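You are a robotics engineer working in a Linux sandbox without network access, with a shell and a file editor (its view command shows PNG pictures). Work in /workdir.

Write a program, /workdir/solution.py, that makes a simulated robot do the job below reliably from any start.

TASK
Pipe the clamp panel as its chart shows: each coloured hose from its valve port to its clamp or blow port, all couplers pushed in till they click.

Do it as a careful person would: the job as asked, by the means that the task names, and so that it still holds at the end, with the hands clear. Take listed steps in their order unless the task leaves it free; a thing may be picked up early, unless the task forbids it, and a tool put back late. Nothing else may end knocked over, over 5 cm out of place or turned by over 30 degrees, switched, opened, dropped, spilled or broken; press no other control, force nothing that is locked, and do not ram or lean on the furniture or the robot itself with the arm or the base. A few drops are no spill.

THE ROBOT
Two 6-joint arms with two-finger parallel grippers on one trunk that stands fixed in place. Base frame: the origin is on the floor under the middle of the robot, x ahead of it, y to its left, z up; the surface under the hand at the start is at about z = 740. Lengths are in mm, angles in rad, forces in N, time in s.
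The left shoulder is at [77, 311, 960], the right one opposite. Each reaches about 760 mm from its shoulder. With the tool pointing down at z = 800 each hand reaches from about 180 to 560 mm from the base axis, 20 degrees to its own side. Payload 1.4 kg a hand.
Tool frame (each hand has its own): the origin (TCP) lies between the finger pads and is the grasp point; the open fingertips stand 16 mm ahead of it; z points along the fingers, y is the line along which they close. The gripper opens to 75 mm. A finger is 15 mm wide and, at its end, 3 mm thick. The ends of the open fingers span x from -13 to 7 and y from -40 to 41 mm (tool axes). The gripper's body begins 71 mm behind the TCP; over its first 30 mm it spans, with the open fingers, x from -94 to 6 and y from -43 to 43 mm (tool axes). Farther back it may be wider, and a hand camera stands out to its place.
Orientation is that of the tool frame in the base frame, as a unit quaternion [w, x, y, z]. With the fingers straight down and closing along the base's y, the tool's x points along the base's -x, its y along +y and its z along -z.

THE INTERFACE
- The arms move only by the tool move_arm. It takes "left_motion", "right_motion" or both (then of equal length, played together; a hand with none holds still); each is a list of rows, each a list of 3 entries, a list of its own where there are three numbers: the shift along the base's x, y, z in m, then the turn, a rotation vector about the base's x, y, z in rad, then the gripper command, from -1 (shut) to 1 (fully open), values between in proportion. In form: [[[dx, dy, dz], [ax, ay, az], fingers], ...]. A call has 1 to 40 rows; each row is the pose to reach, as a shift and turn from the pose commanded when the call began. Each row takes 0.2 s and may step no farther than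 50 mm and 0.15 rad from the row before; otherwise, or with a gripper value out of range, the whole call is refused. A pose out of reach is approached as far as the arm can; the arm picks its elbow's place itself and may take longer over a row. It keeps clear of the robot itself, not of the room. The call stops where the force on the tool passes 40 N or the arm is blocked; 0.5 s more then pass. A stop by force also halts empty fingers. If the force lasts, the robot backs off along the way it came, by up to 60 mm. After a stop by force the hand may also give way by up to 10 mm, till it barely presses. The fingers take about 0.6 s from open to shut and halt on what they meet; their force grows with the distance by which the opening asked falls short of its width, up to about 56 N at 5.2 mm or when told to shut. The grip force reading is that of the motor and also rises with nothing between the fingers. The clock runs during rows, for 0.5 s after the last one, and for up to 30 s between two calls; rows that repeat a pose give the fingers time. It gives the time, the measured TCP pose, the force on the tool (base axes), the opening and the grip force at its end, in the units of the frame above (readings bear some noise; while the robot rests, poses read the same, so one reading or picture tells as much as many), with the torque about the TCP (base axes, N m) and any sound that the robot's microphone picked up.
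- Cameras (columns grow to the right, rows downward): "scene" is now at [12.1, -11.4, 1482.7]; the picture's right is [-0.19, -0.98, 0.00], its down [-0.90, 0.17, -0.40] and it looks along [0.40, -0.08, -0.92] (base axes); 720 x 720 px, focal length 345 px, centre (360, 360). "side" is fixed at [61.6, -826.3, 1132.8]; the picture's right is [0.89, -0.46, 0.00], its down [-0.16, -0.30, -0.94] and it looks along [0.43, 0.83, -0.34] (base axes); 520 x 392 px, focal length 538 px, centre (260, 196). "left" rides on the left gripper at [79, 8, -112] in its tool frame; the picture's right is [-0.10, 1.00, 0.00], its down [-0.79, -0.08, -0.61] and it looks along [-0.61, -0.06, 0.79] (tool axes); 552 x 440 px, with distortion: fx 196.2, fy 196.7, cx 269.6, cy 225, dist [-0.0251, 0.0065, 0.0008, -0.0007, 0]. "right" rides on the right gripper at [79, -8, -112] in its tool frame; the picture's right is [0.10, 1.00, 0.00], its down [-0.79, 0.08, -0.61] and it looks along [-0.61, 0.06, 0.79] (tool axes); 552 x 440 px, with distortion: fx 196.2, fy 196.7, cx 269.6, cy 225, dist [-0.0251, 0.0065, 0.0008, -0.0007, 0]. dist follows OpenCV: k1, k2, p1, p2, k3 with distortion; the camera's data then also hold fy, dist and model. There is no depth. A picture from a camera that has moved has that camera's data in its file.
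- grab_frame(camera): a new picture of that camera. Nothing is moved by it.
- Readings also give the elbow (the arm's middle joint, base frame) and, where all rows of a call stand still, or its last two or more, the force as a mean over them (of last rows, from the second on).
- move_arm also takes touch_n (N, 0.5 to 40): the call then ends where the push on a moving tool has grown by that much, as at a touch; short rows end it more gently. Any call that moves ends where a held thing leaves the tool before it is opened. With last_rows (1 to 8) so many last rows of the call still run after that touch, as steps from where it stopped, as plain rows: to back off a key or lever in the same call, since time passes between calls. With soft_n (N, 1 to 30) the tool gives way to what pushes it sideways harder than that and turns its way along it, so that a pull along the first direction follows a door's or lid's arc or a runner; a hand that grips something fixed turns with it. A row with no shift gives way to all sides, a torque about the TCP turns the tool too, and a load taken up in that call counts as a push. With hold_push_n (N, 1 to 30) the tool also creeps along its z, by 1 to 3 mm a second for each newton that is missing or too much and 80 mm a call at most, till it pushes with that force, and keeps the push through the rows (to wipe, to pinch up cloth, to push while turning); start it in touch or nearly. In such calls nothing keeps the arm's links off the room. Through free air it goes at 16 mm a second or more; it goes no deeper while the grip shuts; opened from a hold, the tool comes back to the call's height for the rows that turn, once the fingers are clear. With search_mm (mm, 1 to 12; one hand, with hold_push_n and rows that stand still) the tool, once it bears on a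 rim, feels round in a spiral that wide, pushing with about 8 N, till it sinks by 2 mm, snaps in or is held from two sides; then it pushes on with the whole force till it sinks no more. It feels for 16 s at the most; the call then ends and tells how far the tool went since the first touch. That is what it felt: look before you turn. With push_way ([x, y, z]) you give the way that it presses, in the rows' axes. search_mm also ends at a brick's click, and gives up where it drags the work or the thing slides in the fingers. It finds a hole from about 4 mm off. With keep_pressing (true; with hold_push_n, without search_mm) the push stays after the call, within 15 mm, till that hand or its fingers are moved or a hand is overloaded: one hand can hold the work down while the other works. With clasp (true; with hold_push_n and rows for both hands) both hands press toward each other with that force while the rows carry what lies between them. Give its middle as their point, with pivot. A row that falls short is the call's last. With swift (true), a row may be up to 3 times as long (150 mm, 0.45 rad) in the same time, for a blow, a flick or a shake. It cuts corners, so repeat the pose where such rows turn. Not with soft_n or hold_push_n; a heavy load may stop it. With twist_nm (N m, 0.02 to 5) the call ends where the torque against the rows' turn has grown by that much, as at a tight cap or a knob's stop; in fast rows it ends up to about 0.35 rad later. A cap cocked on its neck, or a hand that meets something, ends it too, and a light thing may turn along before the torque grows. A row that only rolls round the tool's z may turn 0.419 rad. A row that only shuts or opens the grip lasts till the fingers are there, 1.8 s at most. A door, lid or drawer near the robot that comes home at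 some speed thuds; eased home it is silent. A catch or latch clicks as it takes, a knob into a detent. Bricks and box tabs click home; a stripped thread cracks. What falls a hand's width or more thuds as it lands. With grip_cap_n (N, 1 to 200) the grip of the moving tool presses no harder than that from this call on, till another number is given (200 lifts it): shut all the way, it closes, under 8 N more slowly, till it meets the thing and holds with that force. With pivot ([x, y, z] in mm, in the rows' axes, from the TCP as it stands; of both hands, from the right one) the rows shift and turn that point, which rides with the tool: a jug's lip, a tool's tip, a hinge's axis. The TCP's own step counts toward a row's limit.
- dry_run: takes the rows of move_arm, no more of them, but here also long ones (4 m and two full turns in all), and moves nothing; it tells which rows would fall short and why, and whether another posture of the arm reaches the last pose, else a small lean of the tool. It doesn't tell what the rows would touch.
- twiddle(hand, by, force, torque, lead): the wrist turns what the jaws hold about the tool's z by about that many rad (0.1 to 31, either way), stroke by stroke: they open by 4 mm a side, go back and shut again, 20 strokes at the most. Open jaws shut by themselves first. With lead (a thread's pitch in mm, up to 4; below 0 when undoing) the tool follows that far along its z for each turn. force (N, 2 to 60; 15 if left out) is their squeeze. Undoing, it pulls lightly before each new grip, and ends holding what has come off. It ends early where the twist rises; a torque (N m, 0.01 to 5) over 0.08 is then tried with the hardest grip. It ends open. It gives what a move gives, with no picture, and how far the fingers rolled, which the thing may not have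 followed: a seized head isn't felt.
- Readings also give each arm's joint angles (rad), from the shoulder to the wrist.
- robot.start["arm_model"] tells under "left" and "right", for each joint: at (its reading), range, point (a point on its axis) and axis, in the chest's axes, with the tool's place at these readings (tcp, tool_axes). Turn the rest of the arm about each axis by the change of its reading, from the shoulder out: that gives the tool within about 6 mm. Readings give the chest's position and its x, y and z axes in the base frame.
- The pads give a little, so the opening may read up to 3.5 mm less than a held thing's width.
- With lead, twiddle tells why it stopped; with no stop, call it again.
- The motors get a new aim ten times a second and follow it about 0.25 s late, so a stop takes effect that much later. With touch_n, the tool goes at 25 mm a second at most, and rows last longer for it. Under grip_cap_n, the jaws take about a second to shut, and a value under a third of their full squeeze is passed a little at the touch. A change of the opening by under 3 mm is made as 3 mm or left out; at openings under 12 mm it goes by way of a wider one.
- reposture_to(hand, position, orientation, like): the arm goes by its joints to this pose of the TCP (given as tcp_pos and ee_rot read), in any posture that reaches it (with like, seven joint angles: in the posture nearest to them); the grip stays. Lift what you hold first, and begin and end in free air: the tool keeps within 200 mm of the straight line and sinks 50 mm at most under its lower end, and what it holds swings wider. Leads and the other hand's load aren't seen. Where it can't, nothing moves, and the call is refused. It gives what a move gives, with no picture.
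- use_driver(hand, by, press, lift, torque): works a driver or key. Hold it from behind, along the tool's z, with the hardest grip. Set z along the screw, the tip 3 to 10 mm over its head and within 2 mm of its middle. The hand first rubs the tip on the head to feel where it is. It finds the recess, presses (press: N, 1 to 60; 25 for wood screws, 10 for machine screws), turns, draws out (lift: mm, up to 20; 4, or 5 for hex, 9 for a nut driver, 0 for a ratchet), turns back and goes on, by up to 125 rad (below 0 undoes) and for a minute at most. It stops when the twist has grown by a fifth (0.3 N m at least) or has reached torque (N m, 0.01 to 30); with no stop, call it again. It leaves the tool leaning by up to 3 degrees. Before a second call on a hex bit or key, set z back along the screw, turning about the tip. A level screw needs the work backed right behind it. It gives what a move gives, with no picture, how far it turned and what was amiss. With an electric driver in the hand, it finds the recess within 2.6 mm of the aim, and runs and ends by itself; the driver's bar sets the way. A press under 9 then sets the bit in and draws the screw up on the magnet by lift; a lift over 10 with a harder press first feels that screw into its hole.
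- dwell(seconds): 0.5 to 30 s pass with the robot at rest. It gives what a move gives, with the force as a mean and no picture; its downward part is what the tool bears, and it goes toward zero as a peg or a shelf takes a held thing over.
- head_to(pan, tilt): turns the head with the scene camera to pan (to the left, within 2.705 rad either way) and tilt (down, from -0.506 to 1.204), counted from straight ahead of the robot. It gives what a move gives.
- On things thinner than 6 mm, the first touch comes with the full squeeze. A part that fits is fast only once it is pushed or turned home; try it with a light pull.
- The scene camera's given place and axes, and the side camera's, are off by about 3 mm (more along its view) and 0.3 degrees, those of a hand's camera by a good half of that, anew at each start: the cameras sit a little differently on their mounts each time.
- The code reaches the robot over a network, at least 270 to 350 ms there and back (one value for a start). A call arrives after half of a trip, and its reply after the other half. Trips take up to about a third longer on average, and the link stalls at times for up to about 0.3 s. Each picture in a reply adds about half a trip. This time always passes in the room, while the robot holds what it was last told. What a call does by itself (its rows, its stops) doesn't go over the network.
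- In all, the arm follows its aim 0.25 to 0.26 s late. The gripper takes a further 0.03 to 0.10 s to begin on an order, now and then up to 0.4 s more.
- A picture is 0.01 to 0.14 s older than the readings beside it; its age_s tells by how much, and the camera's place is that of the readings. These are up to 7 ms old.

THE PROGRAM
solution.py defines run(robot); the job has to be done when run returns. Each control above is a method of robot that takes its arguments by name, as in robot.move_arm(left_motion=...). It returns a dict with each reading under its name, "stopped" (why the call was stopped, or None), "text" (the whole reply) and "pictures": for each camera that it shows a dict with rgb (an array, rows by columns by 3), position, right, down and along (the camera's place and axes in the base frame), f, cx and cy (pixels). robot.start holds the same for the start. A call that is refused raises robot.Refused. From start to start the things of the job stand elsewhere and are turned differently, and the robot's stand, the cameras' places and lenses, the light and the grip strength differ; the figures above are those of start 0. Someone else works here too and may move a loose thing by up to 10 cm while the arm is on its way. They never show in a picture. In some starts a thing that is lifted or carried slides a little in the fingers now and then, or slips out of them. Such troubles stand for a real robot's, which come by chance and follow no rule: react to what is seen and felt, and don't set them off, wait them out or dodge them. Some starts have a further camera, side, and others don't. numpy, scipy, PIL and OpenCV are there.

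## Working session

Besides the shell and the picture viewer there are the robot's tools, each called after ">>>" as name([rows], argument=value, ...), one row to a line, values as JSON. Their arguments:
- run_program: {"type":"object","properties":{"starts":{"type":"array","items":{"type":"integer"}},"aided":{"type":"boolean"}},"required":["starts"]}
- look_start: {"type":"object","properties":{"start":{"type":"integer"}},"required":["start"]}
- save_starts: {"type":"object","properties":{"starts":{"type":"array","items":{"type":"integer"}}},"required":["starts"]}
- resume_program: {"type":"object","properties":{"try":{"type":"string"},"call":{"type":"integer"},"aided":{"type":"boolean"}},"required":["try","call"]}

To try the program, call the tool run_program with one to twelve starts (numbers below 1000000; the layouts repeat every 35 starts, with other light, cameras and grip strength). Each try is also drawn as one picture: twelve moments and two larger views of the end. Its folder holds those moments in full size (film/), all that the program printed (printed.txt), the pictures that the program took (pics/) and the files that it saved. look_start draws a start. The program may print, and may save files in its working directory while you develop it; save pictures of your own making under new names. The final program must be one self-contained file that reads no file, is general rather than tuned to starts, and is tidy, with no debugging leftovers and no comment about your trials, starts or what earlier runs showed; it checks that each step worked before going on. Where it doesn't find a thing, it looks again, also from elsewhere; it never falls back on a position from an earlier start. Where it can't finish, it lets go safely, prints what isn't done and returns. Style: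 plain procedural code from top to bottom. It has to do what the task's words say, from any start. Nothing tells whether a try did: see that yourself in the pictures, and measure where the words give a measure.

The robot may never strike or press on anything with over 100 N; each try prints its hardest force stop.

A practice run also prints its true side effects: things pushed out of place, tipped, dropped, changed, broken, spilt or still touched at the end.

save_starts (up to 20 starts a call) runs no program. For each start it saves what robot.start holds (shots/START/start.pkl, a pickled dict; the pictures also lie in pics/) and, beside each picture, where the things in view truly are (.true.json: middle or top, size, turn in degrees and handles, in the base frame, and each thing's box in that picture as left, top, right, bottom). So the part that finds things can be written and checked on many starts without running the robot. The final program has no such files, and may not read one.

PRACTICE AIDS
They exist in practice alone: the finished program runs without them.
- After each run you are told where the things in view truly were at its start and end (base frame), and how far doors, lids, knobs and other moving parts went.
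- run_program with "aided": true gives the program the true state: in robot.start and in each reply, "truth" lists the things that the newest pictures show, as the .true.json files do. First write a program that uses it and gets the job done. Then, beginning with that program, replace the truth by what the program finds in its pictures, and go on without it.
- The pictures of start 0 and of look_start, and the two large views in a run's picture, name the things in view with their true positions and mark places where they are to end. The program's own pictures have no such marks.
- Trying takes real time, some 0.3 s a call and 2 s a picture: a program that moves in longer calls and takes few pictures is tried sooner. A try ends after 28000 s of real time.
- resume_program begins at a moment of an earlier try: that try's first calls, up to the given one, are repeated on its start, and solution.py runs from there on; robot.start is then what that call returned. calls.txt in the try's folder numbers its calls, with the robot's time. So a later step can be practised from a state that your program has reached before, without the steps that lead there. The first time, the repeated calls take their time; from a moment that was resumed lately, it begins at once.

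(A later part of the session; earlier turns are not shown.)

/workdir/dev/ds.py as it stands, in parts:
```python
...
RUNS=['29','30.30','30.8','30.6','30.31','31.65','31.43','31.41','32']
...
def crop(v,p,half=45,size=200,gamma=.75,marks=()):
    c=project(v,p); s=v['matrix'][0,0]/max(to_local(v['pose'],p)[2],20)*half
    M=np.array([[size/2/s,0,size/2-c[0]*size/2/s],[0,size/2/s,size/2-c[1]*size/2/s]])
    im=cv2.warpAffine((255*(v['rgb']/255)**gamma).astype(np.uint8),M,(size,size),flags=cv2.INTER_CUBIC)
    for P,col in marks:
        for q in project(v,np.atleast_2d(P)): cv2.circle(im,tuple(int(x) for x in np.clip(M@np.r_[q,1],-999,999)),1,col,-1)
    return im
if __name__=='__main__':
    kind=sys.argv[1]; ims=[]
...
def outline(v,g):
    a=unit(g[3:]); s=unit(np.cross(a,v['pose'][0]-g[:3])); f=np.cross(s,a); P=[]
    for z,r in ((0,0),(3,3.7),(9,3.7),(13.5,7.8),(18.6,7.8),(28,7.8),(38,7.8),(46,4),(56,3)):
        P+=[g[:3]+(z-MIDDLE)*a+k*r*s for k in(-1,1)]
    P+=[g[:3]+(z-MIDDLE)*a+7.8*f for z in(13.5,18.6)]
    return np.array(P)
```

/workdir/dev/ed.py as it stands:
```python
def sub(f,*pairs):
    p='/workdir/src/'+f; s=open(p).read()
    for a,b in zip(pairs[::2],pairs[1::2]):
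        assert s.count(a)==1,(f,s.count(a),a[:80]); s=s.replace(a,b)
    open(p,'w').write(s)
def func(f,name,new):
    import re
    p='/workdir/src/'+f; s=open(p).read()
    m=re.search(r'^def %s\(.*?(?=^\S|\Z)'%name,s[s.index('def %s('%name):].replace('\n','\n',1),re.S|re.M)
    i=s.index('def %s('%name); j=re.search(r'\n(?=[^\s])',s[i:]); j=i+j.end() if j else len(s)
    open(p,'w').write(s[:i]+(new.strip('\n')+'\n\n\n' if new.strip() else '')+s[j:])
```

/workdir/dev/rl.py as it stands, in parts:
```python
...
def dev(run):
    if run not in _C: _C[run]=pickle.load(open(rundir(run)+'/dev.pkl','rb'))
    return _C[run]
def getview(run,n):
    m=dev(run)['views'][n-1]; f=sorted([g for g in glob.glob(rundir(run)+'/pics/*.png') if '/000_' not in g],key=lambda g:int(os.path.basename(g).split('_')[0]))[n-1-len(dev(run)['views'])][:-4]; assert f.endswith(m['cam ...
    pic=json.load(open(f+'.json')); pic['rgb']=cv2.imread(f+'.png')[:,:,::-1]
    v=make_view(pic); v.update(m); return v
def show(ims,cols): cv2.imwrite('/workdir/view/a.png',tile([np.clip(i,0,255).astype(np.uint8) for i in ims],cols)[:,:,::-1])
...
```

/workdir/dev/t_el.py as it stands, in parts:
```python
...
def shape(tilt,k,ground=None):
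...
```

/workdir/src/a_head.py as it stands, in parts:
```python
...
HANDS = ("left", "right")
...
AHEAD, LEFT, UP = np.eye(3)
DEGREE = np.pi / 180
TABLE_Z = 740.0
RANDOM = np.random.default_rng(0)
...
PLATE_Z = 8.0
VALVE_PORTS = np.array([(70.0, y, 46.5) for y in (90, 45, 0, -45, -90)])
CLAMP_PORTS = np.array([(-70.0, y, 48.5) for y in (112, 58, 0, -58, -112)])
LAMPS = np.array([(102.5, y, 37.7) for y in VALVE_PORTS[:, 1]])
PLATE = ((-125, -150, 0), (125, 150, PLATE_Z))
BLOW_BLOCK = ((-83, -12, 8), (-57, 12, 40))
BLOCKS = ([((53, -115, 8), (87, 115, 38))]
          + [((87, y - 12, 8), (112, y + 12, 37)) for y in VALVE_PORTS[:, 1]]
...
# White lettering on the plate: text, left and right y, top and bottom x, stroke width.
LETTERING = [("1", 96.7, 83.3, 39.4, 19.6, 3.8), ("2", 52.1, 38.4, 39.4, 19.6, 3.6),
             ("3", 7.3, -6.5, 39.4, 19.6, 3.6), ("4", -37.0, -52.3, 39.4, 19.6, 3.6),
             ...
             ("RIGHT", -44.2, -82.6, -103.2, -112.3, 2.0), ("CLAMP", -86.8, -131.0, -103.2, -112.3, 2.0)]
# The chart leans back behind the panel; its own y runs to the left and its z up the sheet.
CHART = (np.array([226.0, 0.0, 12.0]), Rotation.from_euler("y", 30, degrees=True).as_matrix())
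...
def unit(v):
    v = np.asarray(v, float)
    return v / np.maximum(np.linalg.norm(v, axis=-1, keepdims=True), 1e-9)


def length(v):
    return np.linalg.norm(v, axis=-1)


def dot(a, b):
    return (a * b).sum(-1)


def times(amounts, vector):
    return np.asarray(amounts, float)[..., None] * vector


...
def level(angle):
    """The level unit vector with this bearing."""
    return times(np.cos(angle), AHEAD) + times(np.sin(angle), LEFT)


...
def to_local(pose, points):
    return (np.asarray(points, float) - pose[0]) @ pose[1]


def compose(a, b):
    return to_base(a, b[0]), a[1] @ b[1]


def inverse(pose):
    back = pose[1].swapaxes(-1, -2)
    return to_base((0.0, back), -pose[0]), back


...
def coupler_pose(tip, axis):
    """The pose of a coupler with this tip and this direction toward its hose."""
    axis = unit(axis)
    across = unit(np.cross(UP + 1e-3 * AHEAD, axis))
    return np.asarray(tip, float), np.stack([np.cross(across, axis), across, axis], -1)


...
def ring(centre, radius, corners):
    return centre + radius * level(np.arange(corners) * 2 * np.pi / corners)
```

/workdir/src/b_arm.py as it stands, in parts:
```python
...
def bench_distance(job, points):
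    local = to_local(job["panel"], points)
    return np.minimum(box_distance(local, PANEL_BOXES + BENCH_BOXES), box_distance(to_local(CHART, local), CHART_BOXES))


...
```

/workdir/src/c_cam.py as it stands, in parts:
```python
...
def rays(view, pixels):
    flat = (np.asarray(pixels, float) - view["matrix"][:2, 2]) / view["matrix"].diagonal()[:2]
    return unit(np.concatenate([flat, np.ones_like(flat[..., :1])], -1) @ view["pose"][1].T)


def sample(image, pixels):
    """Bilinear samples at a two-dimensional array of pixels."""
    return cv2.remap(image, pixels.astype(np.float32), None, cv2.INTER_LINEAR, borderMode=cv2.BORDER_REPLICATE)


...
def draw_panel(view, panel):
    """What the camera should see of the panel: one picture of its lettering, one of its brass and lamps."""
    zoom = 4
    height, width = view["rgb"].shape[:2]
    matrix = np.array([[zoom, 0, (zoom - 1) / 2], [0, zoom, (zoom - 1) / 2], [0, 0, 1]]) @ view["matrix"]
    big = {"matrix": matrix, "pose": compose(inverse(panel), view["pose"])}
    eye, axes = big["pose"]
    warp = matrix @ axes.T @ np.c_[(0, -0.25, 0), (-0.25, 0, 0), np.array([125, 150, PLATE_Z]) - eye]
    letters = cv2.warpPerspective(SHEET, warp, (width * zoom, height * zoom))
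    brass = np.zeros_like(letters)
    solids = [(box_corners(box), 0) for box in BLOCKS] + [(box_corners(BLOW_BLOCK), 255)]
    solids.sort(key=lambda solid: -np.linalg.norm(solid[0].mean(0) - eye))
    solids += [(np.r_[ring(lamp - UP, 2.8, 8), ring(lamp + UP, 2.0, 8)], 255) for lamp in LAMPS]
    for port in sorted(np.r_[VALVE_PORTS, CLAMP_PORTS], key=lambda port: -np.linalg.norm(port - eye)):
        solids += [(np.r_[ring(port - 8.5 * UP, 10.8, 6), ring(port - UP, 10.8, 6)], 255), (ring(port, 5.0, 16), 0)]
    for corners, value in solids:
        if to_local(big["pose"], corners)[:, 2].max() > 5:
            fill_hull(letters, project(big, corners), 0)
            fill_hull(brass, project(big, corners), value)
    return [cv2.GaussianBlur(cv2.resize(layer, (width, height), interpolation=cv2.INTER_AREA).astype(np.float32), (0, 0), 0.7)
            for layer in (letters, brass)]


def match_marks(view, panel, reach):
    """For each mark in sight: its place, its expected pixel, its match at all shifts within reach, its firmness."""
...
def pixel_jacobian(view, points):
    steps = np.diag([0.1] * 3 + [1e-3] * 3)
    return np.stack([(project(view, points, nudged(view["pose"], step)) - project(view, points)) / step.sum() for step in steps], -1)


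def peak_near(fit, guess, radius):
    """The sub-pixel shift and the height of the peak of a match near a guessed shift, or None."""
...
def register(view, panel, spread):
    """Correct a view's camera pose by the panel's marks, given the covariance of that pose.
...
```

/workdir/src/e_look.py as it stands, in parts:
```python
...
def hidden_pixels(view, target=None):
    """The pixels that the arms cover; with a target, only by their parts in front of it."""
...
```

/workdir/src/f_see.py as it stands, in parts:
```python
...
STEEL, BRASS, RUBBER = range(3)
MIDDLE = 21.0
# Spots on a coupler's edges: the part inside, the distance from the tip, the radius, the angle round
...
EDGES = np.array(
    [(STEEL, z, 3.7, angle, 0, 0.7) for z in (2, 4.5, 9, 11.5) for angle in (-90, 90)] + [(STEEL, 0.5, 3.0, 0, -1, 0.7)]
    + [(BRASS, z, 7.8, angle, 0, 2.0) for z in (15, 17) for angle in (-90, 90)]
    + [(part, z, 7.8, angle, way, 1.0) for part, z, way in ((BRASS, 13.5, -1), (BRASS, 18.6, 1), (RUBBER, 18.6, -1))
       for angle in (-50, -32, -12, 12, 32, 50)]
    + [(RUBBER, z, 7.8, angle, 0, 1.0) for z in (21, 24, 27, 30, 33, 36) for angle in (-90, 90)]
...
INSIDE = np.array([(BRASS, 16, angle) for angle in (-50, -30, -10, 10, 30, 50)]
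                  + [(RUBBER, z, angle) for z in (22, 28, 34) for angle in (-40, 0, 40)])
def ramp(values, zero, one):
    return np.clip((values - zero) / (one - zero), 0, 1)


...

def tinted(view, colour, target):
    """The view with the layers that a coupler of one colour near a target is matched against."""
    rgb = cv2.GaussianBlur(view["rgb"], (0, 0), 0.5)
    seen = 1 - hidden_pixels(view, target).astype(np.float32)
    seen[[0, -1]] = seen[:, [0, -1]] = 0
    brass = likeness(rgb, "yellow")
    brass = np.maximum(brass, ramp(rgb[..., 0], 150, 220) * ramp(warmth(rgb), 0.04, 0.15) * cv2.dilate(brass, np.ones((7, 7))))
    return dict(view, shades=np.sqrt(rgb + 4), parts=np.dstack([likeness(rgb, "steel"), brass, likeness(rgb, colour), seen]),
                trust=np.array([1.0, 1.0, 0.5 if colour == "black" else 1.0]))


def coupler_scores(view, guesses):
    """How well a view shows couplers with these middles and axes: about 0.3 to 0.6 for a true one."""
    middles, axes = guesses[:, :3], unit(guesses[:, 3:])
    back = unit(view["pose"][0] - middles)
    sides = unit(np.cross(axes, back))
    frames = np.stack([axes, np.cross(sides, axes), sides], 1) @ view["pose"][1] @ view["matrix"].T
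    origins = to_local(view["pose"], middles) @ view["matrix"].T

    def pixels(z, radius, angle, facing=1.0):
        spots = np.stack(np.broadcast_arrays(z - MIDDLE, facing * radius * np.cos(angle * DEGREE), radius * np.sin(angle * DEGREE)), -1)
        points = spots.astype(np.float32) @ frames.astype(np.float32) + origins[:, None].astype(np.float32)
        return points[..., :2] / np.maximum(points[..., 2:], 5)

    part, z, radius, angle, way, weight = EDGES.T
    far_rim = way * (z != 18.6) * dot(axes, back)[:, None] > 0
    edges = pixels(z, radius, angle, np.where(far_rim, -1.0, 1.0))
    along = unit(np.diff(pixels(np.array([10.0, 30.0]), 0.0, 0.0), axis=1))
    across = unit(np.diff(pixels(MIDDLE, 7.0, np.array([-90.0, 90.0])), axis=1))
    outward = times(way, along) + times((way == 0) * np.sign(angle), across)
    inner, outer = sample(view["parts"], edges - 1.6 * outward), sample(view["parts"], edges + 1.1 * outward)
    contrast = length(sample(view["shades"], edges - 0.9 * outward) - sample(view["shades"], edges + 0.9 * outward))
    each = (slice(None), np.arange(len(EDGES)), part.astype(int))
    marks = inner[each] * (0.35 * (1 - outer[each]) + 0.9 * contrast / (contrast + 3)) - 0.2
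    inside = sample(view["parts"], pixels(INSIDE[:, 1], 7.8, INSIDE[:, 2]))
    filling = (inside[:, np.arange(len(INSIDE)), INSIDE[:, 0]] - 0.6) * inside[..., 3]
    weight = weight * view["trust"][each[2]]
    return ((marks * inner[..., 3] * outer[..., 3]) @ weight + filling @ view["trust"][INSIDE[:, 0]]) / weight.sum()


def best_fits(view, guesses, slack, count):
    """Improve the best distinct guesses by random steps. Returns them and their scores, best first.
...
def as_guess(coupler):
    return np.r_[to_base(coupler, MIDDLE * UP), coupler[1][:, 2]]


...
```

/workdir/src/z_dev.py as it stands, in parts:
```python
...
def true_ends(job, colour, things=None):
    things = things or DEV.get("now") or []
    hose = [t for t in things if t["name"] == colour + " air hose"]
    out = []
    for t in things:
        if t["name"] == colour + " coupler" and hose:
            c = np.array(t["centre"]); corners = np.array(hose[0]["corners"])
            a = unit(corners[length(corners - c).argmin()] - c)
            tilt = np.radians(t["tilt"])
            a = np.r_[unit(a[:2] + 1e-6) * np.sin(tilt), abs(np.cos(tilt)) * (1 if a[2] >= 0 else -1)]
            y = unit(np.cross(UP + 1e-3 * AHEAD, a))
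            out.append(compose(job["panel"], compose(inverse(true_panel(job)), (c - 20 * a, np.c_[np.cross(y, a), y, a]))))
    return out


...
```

View /workdir/view/a.png

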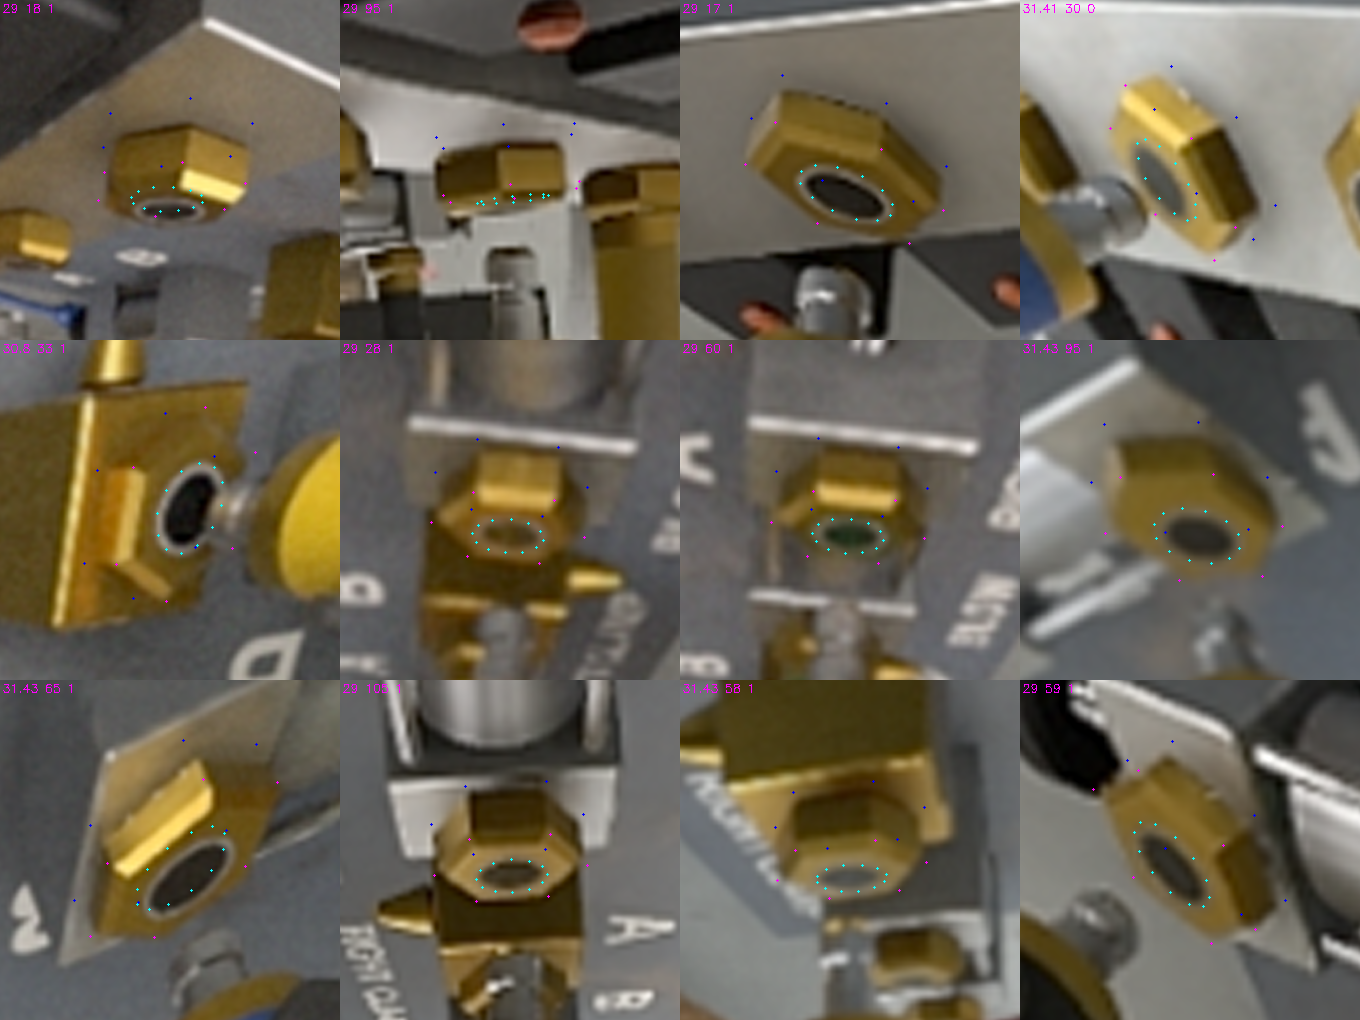

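```bash
cd /workdir/dev; PYTHONPATH=. python3 - <<'E'
from ed import *
sub('a_head.py','y, 46.5)','y, 48.0)','y, 48.5)','y, 48.0)','(87, 115, 38)','(87, 115, 40)')
sub('c_cam.py','''        solids += [(np.r_[ring(port - 8.5 * UP, 10.8, 6), ring(port - UP, 10.8, 6)], 255), (ring(port, 5.0, 16), 0)]''',
'''        nut = [ring(port - depth * UP, radius, 6) for depth, radius in ((8, 10.2), (2, 10.2), (0.6, 8.8))]
        solids += [(np.concatenate(nut), 255), (ring(port, 5.0, 16), 0)]''')
E
cat > f4.py <<'E'
from ds import *
N={}; ok=[0,0,0]; G=[]
spread=np.diag([2.]*3+[.008]*3)**2
for r in RUNS:
    D=dev(r); panel=D['state']['panel']; held={k for c in D['cases'] if c['kind']=='held' for k in c['views']}
    for m in D['views'][::int(sys.argv[1])]:
        if m['camera'] not in HANDS: continue
        v=getview(r,m['n']); v['hidden']=hidden_pixels(v); s=register(v,panel,spread) is not None
        ok[0]+=1; ok[1]+=m['sure']; ok[2]+=s
        if not s: continue
        if m['sure']: G.append((m['dbg'][2].sum(),v['dbg'][2].sum()))
        for P,px,fit,firm in match_marks(v,panel,5):
            pk=peak_near(fit,(0,0),5)
            if pk:
                J=-pixel_jacobian(v,P[None])[0][:,:3]
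                N.setdefault(tuple(to_local(panel,P).round(1)),[]).append((-J*-1,pk[0],firm,pk[1]))
print(ok,np.mean(G,0)); np.set_printoptions(precision=2)
for k in sorted(N):
    J,e,W,q=(np.array(x) for x in zip(*N[k]))
    f=lambda d:np.einsum('mij,mj->mi',W,J@d-e).ravel()
    d=least_squares(f,np.zeros(3),loss='soft_l1').x
    print(np.array(k),len(e),d,'rms %.2f'%np.median(length(J@d-e)),'ncc %.2f'%np.median(q))
E
python3 f4.py 3
```

```text
[252, 203, 210] [13.3 14.5]
[-111.4   -0.2    8. ] 61 [ 0.17  0.31 -0.01] rms 0.16 ncc 0.91
[-111.4   -0.1    8. ] 18 [ 0.08  0.53 -0.11] rms 0.16 ncc 0.93
[-107.8 -108.9    8. ] 26 [ 0.4  -0.68 -0.05] rms 0.22 ncc 0.92
[-107.8  -63.4    8. ] 48 [ 0.36 -0.42 -0.11] rms 0.31 ncc 0.93
[-107.7 -108.9    8. ] 36 [ 0.38 -0.41 -0.04] rms 0.27 ncc 0.93
[-107.7  -63.4    8. ] 26 [ 0.38 -0.58  0.02] rms 0.21 ncc 0.93
[-107.6   68.7    8. ] 65 [ 0.18  0.02 -0.  ] rms 0.15 ncc 0.92
[-107.6  114.3    8. ] 68 [ 0.18  0.05 -0.05] rms 0.18 ncc 0.93
[ -70. -112.   44.] 113 [-0.03  0.09  0.43] rms 0.43 ncc 0.92
[-70. -58.  44.] 109 [-0.11  0.07  0.51] rms 0.55 ncc 0.90
[-70.   0.  44.] 59 [-0.25 -0.06 -0.77] rms 0.85 ncc 0.90
[-70.  58.  44.] 84 [-0.19 -0.08  0.48] rms 0.49 ncc 0.90
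[-70. 112.  44.] 102 [-0.25 -0.01  0.56] rms 0.37 ncc 0.91
[ -36.1 -112.     8. ] 110 [ 0.13  0.17 -0.17] rms 0.21 ncc 0.93
[-36.1 -57.8   8. ] 140 [ 0.41  0.12 -0.16] rms 0.24 ncc 0.90
[-36.1  57.9   8. ] 5 [-0.02  0.27 -0.02] rms 0.12 ncc 0.96
[-36.1  58.    8. ] 144 [ 0.09  0.23 -0.06] rms 0.17 ncc 0.94
[-36.1 112.    8. ] 63 [ 0.22  0.19 -0.09] rms 0.16 ncc 0.90
[-36.1 112.1   8. ] 59 [ 0.34  0.15 -0.12] rms 0.29 ncc 0.91
[ 29.5 -89.8   8. ] 77 [-0.18  0.12 -0.05] rms 0.17 ncc 0.95
[ 29.5 -89.7   8. ] 49 [-0.18  0.11 -0.12] rms 0.15 ncc 0.95
[ 29.5 -44.7   8. ] 69 [-0.52 -0.68 -0.16] rms 0.24 ncc 0.90
[ 29.5 -44.6   8. ] 74 [-0.53 -0.68 -0.18] rms 0.22 ncc 0.89
[29.5  0.4  8. ] 147 [-0.64 -0.19 -0.06] rms 0.16 ncc 0.90
[29.5 45.2  8. ] 48 [ 0.08  0.16 -0.15] rms 0.17 ncc 0.95
[29.5 45.3  8. ] 91 [ 0.08  0.23 -0.14] rms 0.17 ncc 0.95
[29.5 90.   8. ] 131 [-0.05 -0.07 -0.12] rms 0.14 ncc 0.95
[ 70. -90.  44.] 137 [-0.5  -0.14  0.39] rms 0.39 ncc 0.89
[ 70. -45.  44.] 137 [-0.6  -0.21  0.45] rms 0.46 ncc 0.86
[70.  0. 44.] 62 [-0.57 -0.16  0.22] rms 0.37 ncc 0.90
[70. 45. 44.] 115 [-0.63 -0.14  0.34] rms 0.37 ncc 0.89
[70. 90. 44.] 142 [-0.61 -0.22  0.27] rms 0.32 ncc 0.90
[102.5 -90.   37.7] 116 [ 0.3  -0.02 -0.01] rms 0.42 ncc 0.86
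[102.5 -45.   37.7] 129 [ 0.42  0.01 -0.07] rms 0.44 ncc 0.85
[102.5   0.   37.7] 138 [ 0.48  0.03 -0.11] rms 0.42 ncc 0.84
[102.5  45.   37.7] 112 [ 0.43  0.03 -0.05] rms 0.35 ncc 0.83
[102.5  90.   37.7] 124 [ 0.45 -0.04 -0.22] rms 0.30 ncc 0.83
```

```bash
cd /workdir/dev; PYTHONPATH=. python3 - <<'E'
from ed import *
s=open('/workdir/src/a_head.py').read()
i=s.index('LETTERING = ['); j=s.index('# The chart leans')
s=s[:i]+'''LETTERING = [("1", 96.7, 83.3, 39.8, 20.0, 3.8), ("2", 52.3, 38.6, 39.9, 20.1, 3.6),
             ("3", 7.2, -6.6, 39.2, 19.4, 3.6), ("4", -37.6, -52.9, 39.3, 19.5, 3.6),
             ("5", -82.6, -96.5, 39.7, 19.9, 3.6),
             ("A", 120.1, 104.4, -27.1, -44.1, 3.3), ("B", 65.6, 50.7, -27.2, -44.2, 3.3),
             ("A", -49.9, -65.5, -27.0, -44.0, 3.3), ("B", -104.3, -119.2, -27.2, -44.2, 3.3),
             ("LEFT", 131.1, 97.5, -102.4, -112.0, 2.0), ("CLAMP", 92.8, 44.6, -102.4, -112.0, 2.0),
             ("BLOW", 21.3, -21.0, -106.0, -115.9, 2.0),
             ("RIGHT", -44.7, -83.1, -102.6, -111.7, 2.0), ("CLAMP", -87.4, -131.6, -102.6, -111.7, 2.0)]
'''+s[j:]
s=s.replace('(102.5, y, 37.7)','(103.4, y, 37.6)')
open('/workdir/src/a_head.py','w').write(s)
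sub('c_cam.py','((8, 10.2), (2, 10.2), (0.6, 8.8))','((7.4, 10.2), (1.8, 10.2), (0.4, 8.8))')
sub('f_see.py','MIDDLE = 21.0','MIDDLE = 18.0')
open('/workdir/src/f_see.py','a').write('''def spread_of(place, tilt, way=np.zeros(3)):
    """The covariance of a guess that is so unsure in place and tilt, and besides along one way."""
    return np.diag(np.repeat((place, tilt), 3)) ** 2 + np.pad(np.outer(way, way), (0, 3))


def refine(views, guess, spread, noises):
    """Fit a coupler in each view and join what they tell; noises says by how many mm each view may be off.

    Returns the better guess, its covariance and each view's score.
    """
    sightings, scores = {}, np.zeros(len(views))

    def joined():
        doubt = np.linalg.inv(np.linalg.inv(spread) + sum(weight for _, weight in sightings.values()))
        return guess + doubt @ sum((weight @ (fit - guess) for fit, weight in sightings.values()), np.zeros(6)), doubt

    for k in 2 * list(range(len(views))):
        sightings.pop(k, None)
        expected, doubt = joined()
        root = np.linalg.cholesky(doubt + spread_of(1.5 + noises[k], 0.03))
        whiten = np.linalg.inv(root)
        guesses = expected + RANDOM.normal(size=(2500, 6)) @ root.T * RANDOM.uniform(0.4, 1.7, (2500, 1))
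        fits, marks = best_fits(views[k], guesses, lambda trials, _: 0.005 * (((trials - expected) @ whiten.T) ** 2).sum(1), 5)
        scores[k] = marks[0]
        if marks[0] > views[k]["least"]:
            sight = unit(fits[0, :3] - views[k]["pose"][0])
            side = unit(np.cross(sight, fits[0, 3:]))
            rows = np.array([np.r_[side / noises[k], 0, 0, 0], np.r_[np.cross(side, sight) / (noises[k] + 0.4), 0, 0, 0],
                             np.r_[0, 0, 0, side * min(100 * marks[0], 35)]])
            sightings[k] = fits[0], rows.T @ rows
    return *joined(), scores


def spot(view, lodge, count):
    """The likeliest couplers anywhere in a view. lodge(eye, rays) makes guesses on rays through their sleeves."""
    _, brass, rubber, seen = cv2.split(view["parts"])
    chance = (ramp(cv2.GaussianBlur(rubber * seen, (0, 0), 1.5), 0.35, 0.8)
              * (0.05 + cv2.dilate(brass, np.ones((17, 17))))).astype(float).ravel() + 1e-9
    rows, cols = np.unravel_index(RANDOM.choice(len(chance), 60000, p=chance / chance.sum()), seen.shape)
    guesses = lodge(view["pose"][0], rays(view, np.c_[cols, rows]))[:20000]
    if len(guesses) == 0:
        return []
    guesses[:, :3] -= (29 - MIDDLE) * guesses[:, 3:]
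    scales = np.repeat((8.0, 0.3), 3)
    fits, scores = best_fits(view, guesses, lambda trials, origins: 0.005 * (((trials - origins) / scales) ** 2).sum(1), 25)
    found = []
    for fit, score in zip(fits, scores):
        if score > view["least"] and not any(overlap(fit, other) for other, _ in found):
            found.append((fit, score))
    return found[:count]


def overlap(first, second):
    return length(first[:3] + 8 * first[3:] - second[:3] - 8 * second[3:]) < 17


def resting(job, rise):
    """Makes guesses of couplers that rest on the bench, with their axes rising by an angle within this range."""
    def lodge(eye, sights):
        rises = RANDOM.uniform(*rise, len(sights)) * DEGREE
        axes = times(np.cos(rises), level(RANDOM.uniform(-np.pi, np.pi, len(sights)))) + times(np.sin(rises), UP)
        heights = TABLE_Z + 8 + 22 * np.sin(rises) + np.maximum(RANDOM.uniform(-60, 50, len(sights)), 0)
        places = eye + times((heights - eye[2]) / np.minimum(sights[:, 2], -0.05), sights)
        gaps = np.minimum(bench_distance(job, places) - 8, bench_distance(job, places - 27 * axes) - 2)
        near = (abs(to_local(job["panel"], places)[:, :2]) < (330, 480)).all(1)
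        return np.c_[places, axes][near & (abs(gaps) < 7)]
    return lodge


''')
sub('f_see.py','def tinted(view, colour, target):','def tinted(view, colour, target=None, least=0.12):','return dict(view, shades','return dict(view, least=least, shades')
E
cat > f5.py <<'E'
from ds import *
import rl
def true_ends(panel,colour,things):
    p=panel[0]; tp=(np.array([round(p[0]/50)*50,round((p[1]+10)/50)*50-10,740.]),np.eye(3))
    hose=[t for t in things if t["name"]==colour+" air hose"]; out=[]
    for t in things:
        if t["name"]==colour+" coupler" and hose:
            c=np.array(t["centre"]); corners=np.array(hose[0]["corners"]); a=unit(corners[length(corners-c).argmin()]-c); tilt=np.radians(t["tilt"])
            a=np.r_[unit(a[:2]+1e-6)*np.sin(tilt),abs(np.cos(tilt))*(1 if a[2]>=0 else -1)]
            out.append(compose(panel,compose(inverse(tp),coupler_pose(c-20*a,a))))
    return out
if __name__=='__main__':
  ims=[]; np.set_printoptions(precision=2); mode=int(sys.argv[1]); t0=time.time()
  for r in RUNS:
    for c in dev(r)['cases']:
        if c['kind']!='survey' or c['plugged'][c['colour']]!=mode: continue
        job={'panel':dev(r)['state']['panel']}; col=c['colour']; v=getview(r,c['views'][0]); tv=tinted(v,col,None,-1)
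        T=[as_guess(e) for e in true_ends(job['panel'],col,v['truth'])]
        F=spot(tv,resting(job,(15,90) if mode else (-3,8)),4); o=[]
        for f,s in F:
            t=min(T,key=lambda t:length(t[:3]-f[:3]),default=np.zeros(6)); e=length(np.cross(f[:3]-t[:3],unit(t[:3]-v['pose'][0])))
            o.append('%.2f'%s+('(%.0f,%.0f,%.0f°)'%(e,f[2]-t[2],np.degrees(length(f[3:]-t[3:]))) if e<15 else ' -'))
        print('%-6s %-6s'%(r,col),len(T),'  '.join(o))
        for t in T:
            if mode and abs(t[2]-792)<3: continue
            f=min([f for f,s in F],key=lambda f:length(t[:3]-f[:3]))
            im=crop(v,t[:3],50,140,marks=[(outline(v,f)[[0,6,7,12,13]],(0,255,255))]); cv2.putText(im,'%s %d'%(r,v['n']),(2,12),0,.4,(255,0,255)); ims.append(im)
  print(time.time()-t0); show(ims[:60],10)
E
python3 f5.py 0
```

```text
29     green  2 0.36(1,2,12°)  0.17(2,-1,2°)  0.15 -
29     black  2 0.40 -  0.32 -  0.31 -  0.31 -
29     blue   2 0.25(1,1,5°)  0.19(1,0,4°)  0.17 -  0.16 -
29     blue   2 0.23(1,-1,7°)  0.18(2,-3,3°)  0.16 -  0.12 -
29     red    2 0.50(2,-1,16°)  0.29(1,-3,4°)  0.21 -  0.14 -
30.30  yellow 2 0.44(3,-2,1°)  0.37 -
30.30  red    2 0.47(2,-4,5°)  0.25(0,0,3°)  0.15 -
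30.8   yellow 2 0.47(1,-2,8°)  0.44 -  0.42(5,1,15°)  0.33 -
30.8   green  2 0.27(1,4,1°)  0.15(1,-3,10°)  0.08 -  0.06 -
30.8   red    2 0.55(2,-5,3°)  0.32(2,-1,9°)  0.15 -
30.6   yellow 2 0.41(5,-1,15°)  0.41(2,-7,9°)  0.36 -
30.6   green  2 0.34(1,-2,2°)  0.11(2,-1,3°)
30.6   black  2 0.33 -  0.31 -  0.30 -  0.27 -
30.6   blue   2 0.18(1,1,5°)  0.16(1,-4,10°)  0.11 -
30.6   red    2 0.38(2,-2,9°)  0.24(2,1,1°)
30.31  yellow 2 0.41(4,-3,3°)  0.36 -  0.36(3,-5,17°)  0.29 -
30.31  green  2 0.18(1,-1,1°)  0.12(2,-3,10°)  0.07 -  0.05 -
30.31  black  2 0.25 -  0.24 -  0.22 -  0.22 -
30.31  blue   2 0.17(2,-2,3°)  0.14(1,-4,3°)  0.11 -  0.07 -
30.31  red    2 0.22(0,-0,1°)  0.16 -  0.14 -  0.12 -
31.65  blue   2 0.22(1,-1,6°)  0.21 -  0.19 -  0.16(1,2,9°)
31.65  yellow 2 0.44(4,-4,7°)  0.36 -  0.27 -
31.65  green  2 0.26(2,0,4°)  0.20(2,-1,5°)  0.16 -  0.14 -
31.65  black  2 0.32 -  0.31 -  0.31 -  0.27 -
31.65  red    2 0.42(1,-4,7°)  0.23(1,0,5°)  0.19 -
31.43  blue   2 0.22(1,-2,5°)  0.21 -  0.19(4,-2,9°)  0.15 -
31.43  yellow 2 0.48(2,-3,14°)  0.47(2,2,3°)  0.38 -
31.43  green  2 0.32(2,-1,2°)  0.19(2,1,9°)  0.17 -  0.16 -
31.43  black  2 0.46(3,-2,5°)  0.32 -  0.30 -  0.30 -
31.43  red    2 0.51(2,-3,4°)  0.37(1,1,11°)  0.22 -
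31.41  blue   2 0.18(2,-5,1°)  0.17(1,2,3°)  0.12 -  0.10 -
31.41  yellow 2 0.39(5,-3,31°)  0.35 -  0.35 -  0.34(2,-1,13°)
31.41  green  2 0.21(2,-1,1°)  0.11(2,1,5°)  0.07 -
31.41  black  2 0.26 -  0.24 -  0.23 -  0.23 -
31.41  red    2 0.33(2,-2,8°)  0.23(1,-2,2°)  0.13 -
32     red    2 0.35(2,-6,7°)  0.25(1,1,5°)  0.20 -
12.527334690093994
```

View /workdir/view/a.png

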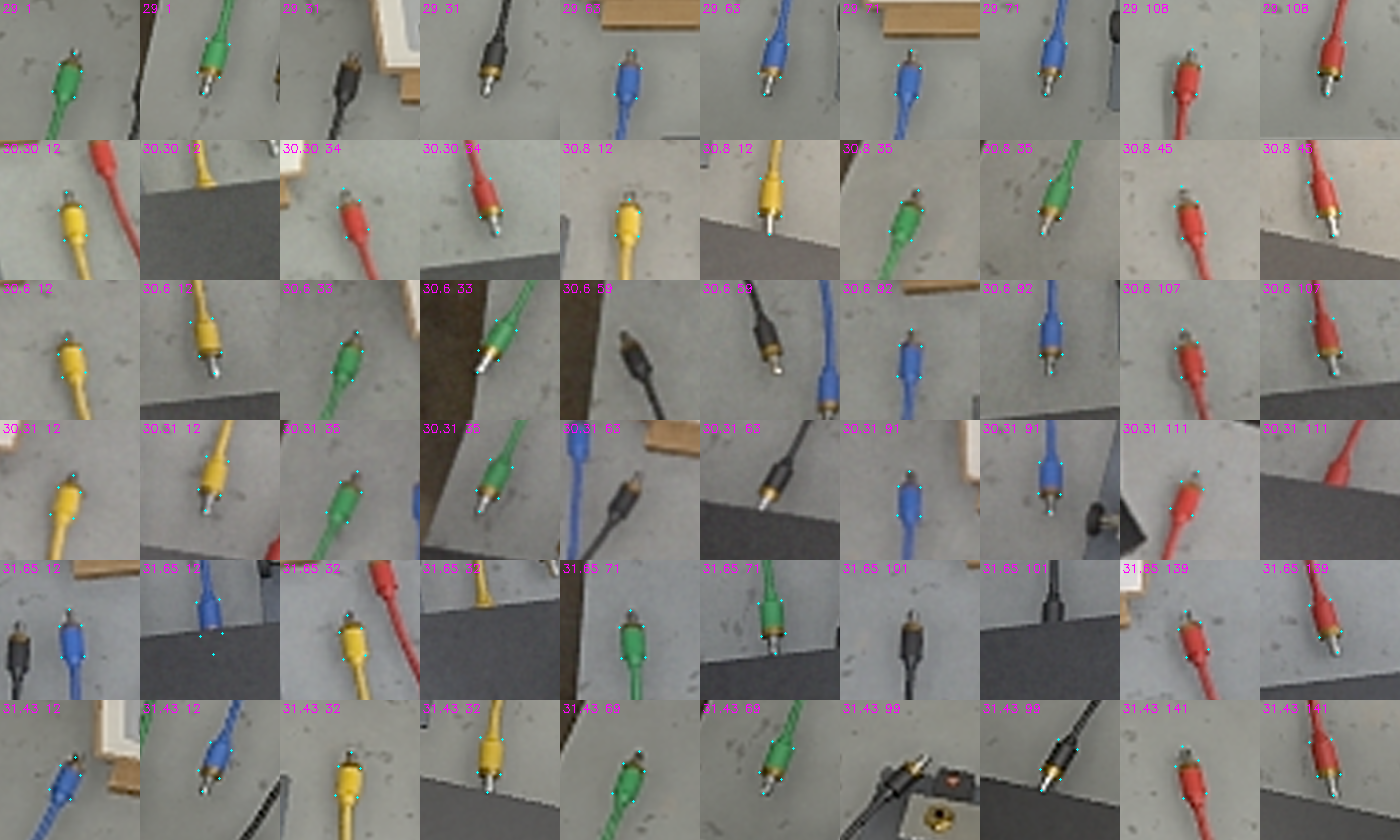

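```bash
cd /workdir/dev; PYTHONPATH=. python3 - <<'E'
from ed import *
func('f_see.py','coupler_scores','''
def coupler_pixels(view, guesses, z, front, side):
    """For each guess of a coupler's middle and axis, the pixels of spots so far from its tip, toward the camera and aside."""
    middles, axes = guesses[:, :3], unit(guesses[:, 3:])
    sides = unit(np.cross(axes, view["pose"][0] - middles))
    frames = np.stack([axes, np.cross(sides, axes), sides, middles - view["pose"][0]], 1) @ view["pose"][1] @ view["matrix"].T
    points = np.stack(np.broadcast_arrays(np.subtract(z, MIDDLE), front, side, 1), -1).astype(np.float32) @ frames.astype(np.float32)
    return points[..., :2] / np.maximum(points[..., 2:], 5)


def close_scores(view, guesses):
    """How well the edges and colours in a view fit each guess: about 0.2 to 0.6 for a true one."""
    part, z, radius, angle, way, weight = EDGES.T
    on_far_rim = way * (z != COLLAR_TOP) * dot(guesses[:, 3:], view["pose"][0] - guesses[:, :3])[:, None] > 0
    edges = coupler_pixels(view, guesses, z, np.where(on_far_rim, -radius, radius) * np.cos(angle * DEGREE), radius * np.sin(angle * DEGREE))
    along = unit(np.diff(coupler_pixels(view, guesses, (10, 30), 0, 0), axis=1))
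    across = unit(np.diff(coupler_pixels(view, guesses, MIDDLE, 0, (-7, 7)), axis=1))
    outward = times(way, along) + times((way == 0) * np.sign(angle), across)
    inner, outer = sample(view["parts"], edges - 1.6 * outward), sample(view["parts"], edges + 1.1 * outward)
    contrast = length(sample(view["shades"], edges - 0.9 * outward) - sample(view["shades"], edges + 0.9 * outward))
    own = (slice(None), np.arange(len(EDGES)), part.astype(int))
    marks = (inner[own] * (0.35 * (1 - outer[own]) + 0.9 * contrast / (contrast + 3)) - 0.2) * inner[..., 3] * outer[..., 3]
    weight = weight * view["trust"][own[2]]
    part, z, angle = INSIDE.T
    inside = sample(view["parts"], coupler_pixels(view, guesses, z, 7.8 * np.cos(angle * DEGREE), 7.8 * np.sin(angle * DEGREE)))
    filling = (inside[:, np.arange(len(INSIDE)), part] - 0.6) * inside[..., 3]
    return (marks @ weight + filling @ view["trust"][part]) / weight.sum()


def far_scores(view, guesses):
    """How much each guess looks like the thick end of a thin hose, from 0 to about 1."""
    def bars(z, radius, offset):
        sides = offset[..., None] + (-radius - 4, -0.45 * radius, 0.45 * radius, radius + 4)
        tints = sample(view["slim"], coupler_pixels(view, guesses, np.broadcast_to(z[:, None], sides.shape).ravel(), 0, sides.ravel()))
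        left, inner, other, right = np.moveaxis(tints.reshape(-1, *sides.shape), -1, 0)
        return np.maximum(np.minimum(inner, other) - 0.7 * np.maximum(left, right) - 0.3 * np.minimum(left, right), 0).mean(-1).max(-1)

    runs = np.arange(6, 60, 9.0)
    sleeve = bars(np.array([22.0, 28.0, 34.0]), 8.5, np.zeros((1, 3)))
    hose = bars(44 + runs, 2.0, np.outer(np.linspace(-1, 1, 9) ** 3 + np.linspace(-1, 1, 9), runs ** 2 / 280))
    beyond = sample(view["slim"], coupler_pixels(view, guesses, (2, 7, 2, 7, -5), 0, (-6, -6, 6, 6, 0))).mean(1)
    collar = sample(view["parts"], coupler_pixels(view, guesses, 16, 6.5, (-4, 0, 4)))[..., BRASS].mean(1)
    return sleeve ** 0.6 * (hose + 0.02) ** 0.6 * (1 - beyond) * (1 + 0.4 * collar)
''')
func('f_see.py','best_fits','''
def best_fits(view, guesses, rate, count):
    """Improve the best distinct guesses by random steps. Returns them and their scores, best first.

    rate(trials, origins) scores trials, given the guesses that they began as.
    """
    scores = np.concatenate([rate(some, some) for some in np.array_split(guesses, len(guesses) // 2000 + 1)])
    chosen = []
    while len(chosen) < count and scores.max() > -np.inf:
        chosen.append(guesses[scores.argmax()])
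        aside = np.cross(guesses[:, :3] - chosen[-1][:3], unit(chosen[-1][:3] - view["pose"][0]))
        scores[(length(aside) < 5) & (length(guesses[:, 3:] - chosen[-1][3:]) < 0.5)] = -np.inf
    fits, origins = np.array(chosen), np.repeat(chosen, 40, 0)
    for size in np.geomspace(2.0, 0.2, 12):
        steps = RANDOM.normal(0, size, (len(fits), 40, 6)) * (1, 1, 1, 0.06, 0.06, 0.06)
        steps[..., :3] += times(RANDOM.normal(0, 2 * size, steps.shape[:2]), unit(fits[:, None, :3] - view["pose"][0]))
        steps[:, 0] = 0
        trials = (fits[:, None] + steps).reshape(-1, 6)
        trials[:, 3:] = unit(trials[:, 3:])
        scores = rate(trials, origins).reshape(-1, 40)
        fits = trials.reshape(-1, 40, 6)[np.arange(len(fits)), scores.argmax(1)]
    order = np.argsort(-scores.max(1))
    return fits[order], scores.max(1)[order]
''')
sub('f_see.py','MIDDLE = 18.0','MIDDLE, COLLAR_TOP = 18.0, 18.6','(BRASS, 18.6, 1), (RUBBER, 18.6, -1)','(BRASS, COLLAR_TOP, 1), (RUBBER, COLLAR_TOP, -1)',
'lambda trials, _: 0.005 * (((trials - expected) @ whiten.T) ** 2).sum(1), 5)','lambda trials, _: close_scores(views[k], trials) - 0.005 * length((trials - expected) @ whiten.T) ** 2, 5)')
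func('f_see.py','spot','''
def spot(view, colour, lodge, distance):
    """The likeliest couplers anywhere in a view, with their scores. lodge(eye, rays) makes guesses on rays through their sleeves."""
    view = tinted(view, colour)
    _, brass, rubber, seen = cv2.split(view["parts"])
    wide = cv2.getStructuringElement(cv2.MORPH_ELLIPSE, (int(30 * view["matrix"][0, 0] / distance) | 1,) * 2)
    if colour == "black":
        shade = view["shades"].max(2)
        slim = np.sqrt(rubber) * ramp(cv2.morphologyEx(shade, cv2.MORPH_CLOSE, wide) / shade, 1.08, 1.4)
    else:
        slim = np.sqrt(cv2.morphologyEx(rubber, cv2.MORPH_TOPHAT, wide))
    view["slim"] = slim * seen
    chance = ramp(cv2.GaussianBlur(view["slim"], (0, 0), len(wide) / 10), 0.35, 0.8) * (0.3 + cv2.dilate(brass, wide)).astype(float) + 1e-9
    rows, cols = np.unravel_index(RANDOM.choice(chance.size, 100000, p=chance.ravel() / chance.sum()), seen.shape)
    guesses = lodge(view["pose"][0], rays(view, np.c_[cols, rows]))[:20000]
    if len(guesses) == 0:
        return []
    guesses[:, :3] -= (29 - MIDDLE) * guesses[:, 3:]
    scales = np.repeat((5.0, 0.2), 3)
    fits, scores = best_fits(view, guesses, lambda trials, origins: far_scores(view, trials) - 0.01 * length((trials - origins) / scales) ** 2, 30)
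    found = []
    for fit, score in zip(fits, scores):
        if not any(overlap(fit, other) for other, _ in found):
            found.append((fit, score))
    return found
''')
s=open('f5.py').read().replace("; tv=tinted(v,col,None,-1)","").replace("spot(tv,resting(job,(15,90) if mode else (-3,8)),4)","spot(v,col,resting(job,(15,90) if mode else (-3,8)),v['pose'][0][2]-740)[:4]").replace("c['views'][0]","c['views'][0 if len(sys.argv)<3 else 1 if (col in('blue','yellow') if mode else col in('blue','green','black')) else 2]").replace("key=lambda f:length(t[:3]-f[:3]))","key=lambda f:length(t[:3]-f[:3]),default=np.ones(6))")
open('f5.py','w').write(s)
E
python3 f5.py 0; python3 f5.py 1
```

```text
29     green  2 1.04(1,-0,12°)  0.88 -  0.87(1,0,5°)  0.30 -
29     black  2 1.02(2,6,12°)  0.98(2,-4,10°)  0.87 -  0.86 -
29     blue   2 1.00(2,1,13°)  0.92 -  0.92 -  0.90(3,-1,2°)
29     blue   2 0.95(2,2,2°)  0.91 -  0.91(2,-0,8°)  0.90 -
29     red    2 1.32(2,1,5°)  1.08(3,-1,9°)  0.83 -  0.39 -
30.30  yellow 2 1.16 -  1.03(4,-2,5°)  0.57 -  0.51 -
30.30  red    2 1.25(2,0,6°)  0.99(2,-1,9°)  0.81 -  0.78 -
30.8   yellow 2 1.10(2,4,7°)  1.09 -  1.03(4,-1,10°)  0.35 -
30.8   green  2 0.87(2,-1,13°)  0.76(2,1,8°)  0.68 -  0.27 -
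30.8   red    2 1.30(3,-1,6°)  1.06(2,-1,6°)  0.33 -  0.32 -
30.6   yellow 2 1.07(2,-1,7°)  1.03 -  0.93(3,-4,3°)  0.89(3,10,2°)
30.6   green  2 0.93(3,3,21°)  0.75(1,1,5°)  0.71 -  0.40 -
30.6   black  2 1.01(3,-3,13°)  0.95(1,4,4°)  0.67 -  0.67 -
30.6   blue   2 0.89(3,2,6°)  0.87(1,3,7°)  0.81 -  0.78 -
30.6   red    2 1.16(2,-0,2°)  0.94(2,2,2°)  0.31 -  0.29 -
30.31  yellow 2 1.09 -  1.06 -  1.05(3,1,16°)  1.00(3,-4,9°)
30.31  green  2 0.79(2,0,6°)  0.76(2,2,11°)  0.73 -  0.70 -
30.31  black  2 1.03(2,3,6°)  0.88(2,3,7°)  0.53 -  0.53 -
30.31  blue   2 0.87(5,-4,12°)  0.86(2,2,12°)  0.83 -  0.30 -
30.31  red    2 0.99(2,-0,5°)  0.91(5,-2,4°)  0.71 -  0.68 -
31.65  blue   2 0.98(4,0,9°)  0.94(4,3,7°)  0.90 -  0.89 -
31.65  yellow 2 1.21 -  1.21 -  0.94(3,3,1°)  0.49 -
31.65  green  2 0.98(2,2,17°)  0.91(3,-0,11°)  0.85 -  0.73 -
31.65  black  2 0.97(1,2,5°)  0.95(6,2,3°)  0.57 -  0.54 -
31.65  red    2 1.18(2,6,3°)  0.94(2,3,13°)  0.90(7,-6,6°)  0.83 -
31.43  blue   2 0.93(5,-2,1°)  0.89 -  0.88(2,3,12°)  0.83 -
31.43  yellow 2 1.16 -  1.14 -  1.14(2,4,2°)  1.12(2,1,5°)
31.43  green  2 0.97(3,3,19°)  0.85(2,2,9°)  0.85 -  0.83 -
31.43  black  2 1.03(5,5,13°)  0.53 -  0.51 -  0.45(6,8,13°)
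31.43  red    2 1.27(2,-3,7°)  1.14(2,2,4°)  0.71 -  0.40 -
31.41  blue   2 0.92(2,-1,4°)  0.88(3,-3,4°)  0.85 -  0.33 -
31.41  yellow 2 1.02(2,-1,29°)  0.99 -  0.87(3,2,1°)  0.37 -
31.41  green  2 0.89(3,1,22°)  0.79(3,2,12°)  0.75 -  0.41 -
31.41  black  2 0.98(2,2,9°)  0.93(1,0,2°)  0.62 -  0.58 -
31.41  red    2 1.11(3,-0,5°)  0.95(2,0,4°)  0.78 -  0.26 -
32     red    2 1.13(1,1,1°)  0.94(3,1,6°)  0.86(3,13,8°)  0.82 -
14.854514837265015
29     green  2 0.93 -  0.83(3,3,13°)  0.78(4,10,13°)  0.60 -
29     black  2 0.95 -  0.90 -  0.88 -  0.83(3,5,12°)
29     blue   2 0.97 -  0.95 -  0.93(1,-0,16°)  0.77(2,-5,85°)
29     red    2 0.93(2,-1,18°)  0.89 -  0.87 -  0.86 -
30.30  yellow 2 1.02 -  0.97(2,-6,47°)  0.66 -  0.63 -
30.30  yellow 2 1.06(2,1,10°)  0.94 -  0.93 -  0.74 -
30.8   yellow 2 0.94(1,1,17°)  0.93 -  0.62 -  0.59 -
30.6   yellow 2 0.95 -  0.85(1,-0,65°)  0.81 -  0.52 -
30.6   green  2 0.80 -  0.75 -  0.71(4,34,14°)  0.70(4,2,12°)
30.6   black  2 0.90 -  0.82 -  0.81 -  0.71(4,2,19°)
30.6   black  2 0.88 -  0.85 -  0.79 -  0.78(5,-0,10°)
30.31  yellow 2 0.98(1,4,22°)  0.87 -  0.86 -  0.68 -
30.31  green  2 0.81 -  0.73(3,5,14°)  0.60(2,5,15°)  0.54 -
30.31  black  2 0.91 -  0.88 -  0.82(4,-0,12°)  0.70 -
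31.65  yellow 2 1.14(1,-1,25°)  0.91 -  0.68 -  0.65 -
31.65  blue   2 0.98 -  0.96 -  0.85(3,5,12°)  0.75 -
31.65  green  2 0.93 -  0.87 -  0.79(3,13,12°)  0.76(3,6,5°)
31.65  black  2 0.93 -  0.92 -  0.72 -  0.67 -
31.65  black  2 0.91 -  0.70 -  0.69 -  0.68 -
31.65  black  2 0.94 -  0.75 -  0.63 -  0.61 -
31.43  yellow 2 0.98(1,1,20°)  0.90 -  0.56 -  0.55 -
31.43  blue   2 0.95 -  0.92(2,6,3°)  0.81(2,2,20°)  0.80 -
31.43  green  2 0.93 -  0.92 -  0.83(3,1,15°)  0.74(4,17,14°)
31.43  black  2 0.93(5,-12,19°)  0.89 -  0.71(6,25,53°)  0.68 -
31.43  black  2 0.91 -  0.83(4,-5,7°)  0.65(9,17,50°)  0.62 -
31.43  black  2 0.87 -  0.68(4,-3,4°)  0.67 -  0.64 -
31.41  yellow 2 1.05(3,4,13°)  0.78 -  0.77 -  0.77 -
31.41  blue   2 0.90 -  0.89 -  0.79(2,6,15°)  0.56(7,-4,67°)
31.41  green  2 0.85 -  0.83 -  0.76(3,-10,16°)  0.75(3,-37,14°)
31.41  black  2 0.90 -  0.72 -  0.69 -  0.67(3,-4,14°)
31.41  red    2 0.92 -  0.81(4,1,9°)  0.67(4,-9,55°)  0.50 -
32     black  2 0.91 -  0.78 -  0.67 -  0.64 -
32     black  2 0.95 -  0.93 -  0.82(4,-3,21°)  0.69 -
32     red    2 0.93 -  0.85(3,8,9°)  0.65(4,-4,54°)  0.54 -
32     red    2 0.96 -  0.93 -  0.78(3,-5,31°)  0.60 -
16.004424333572388
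```

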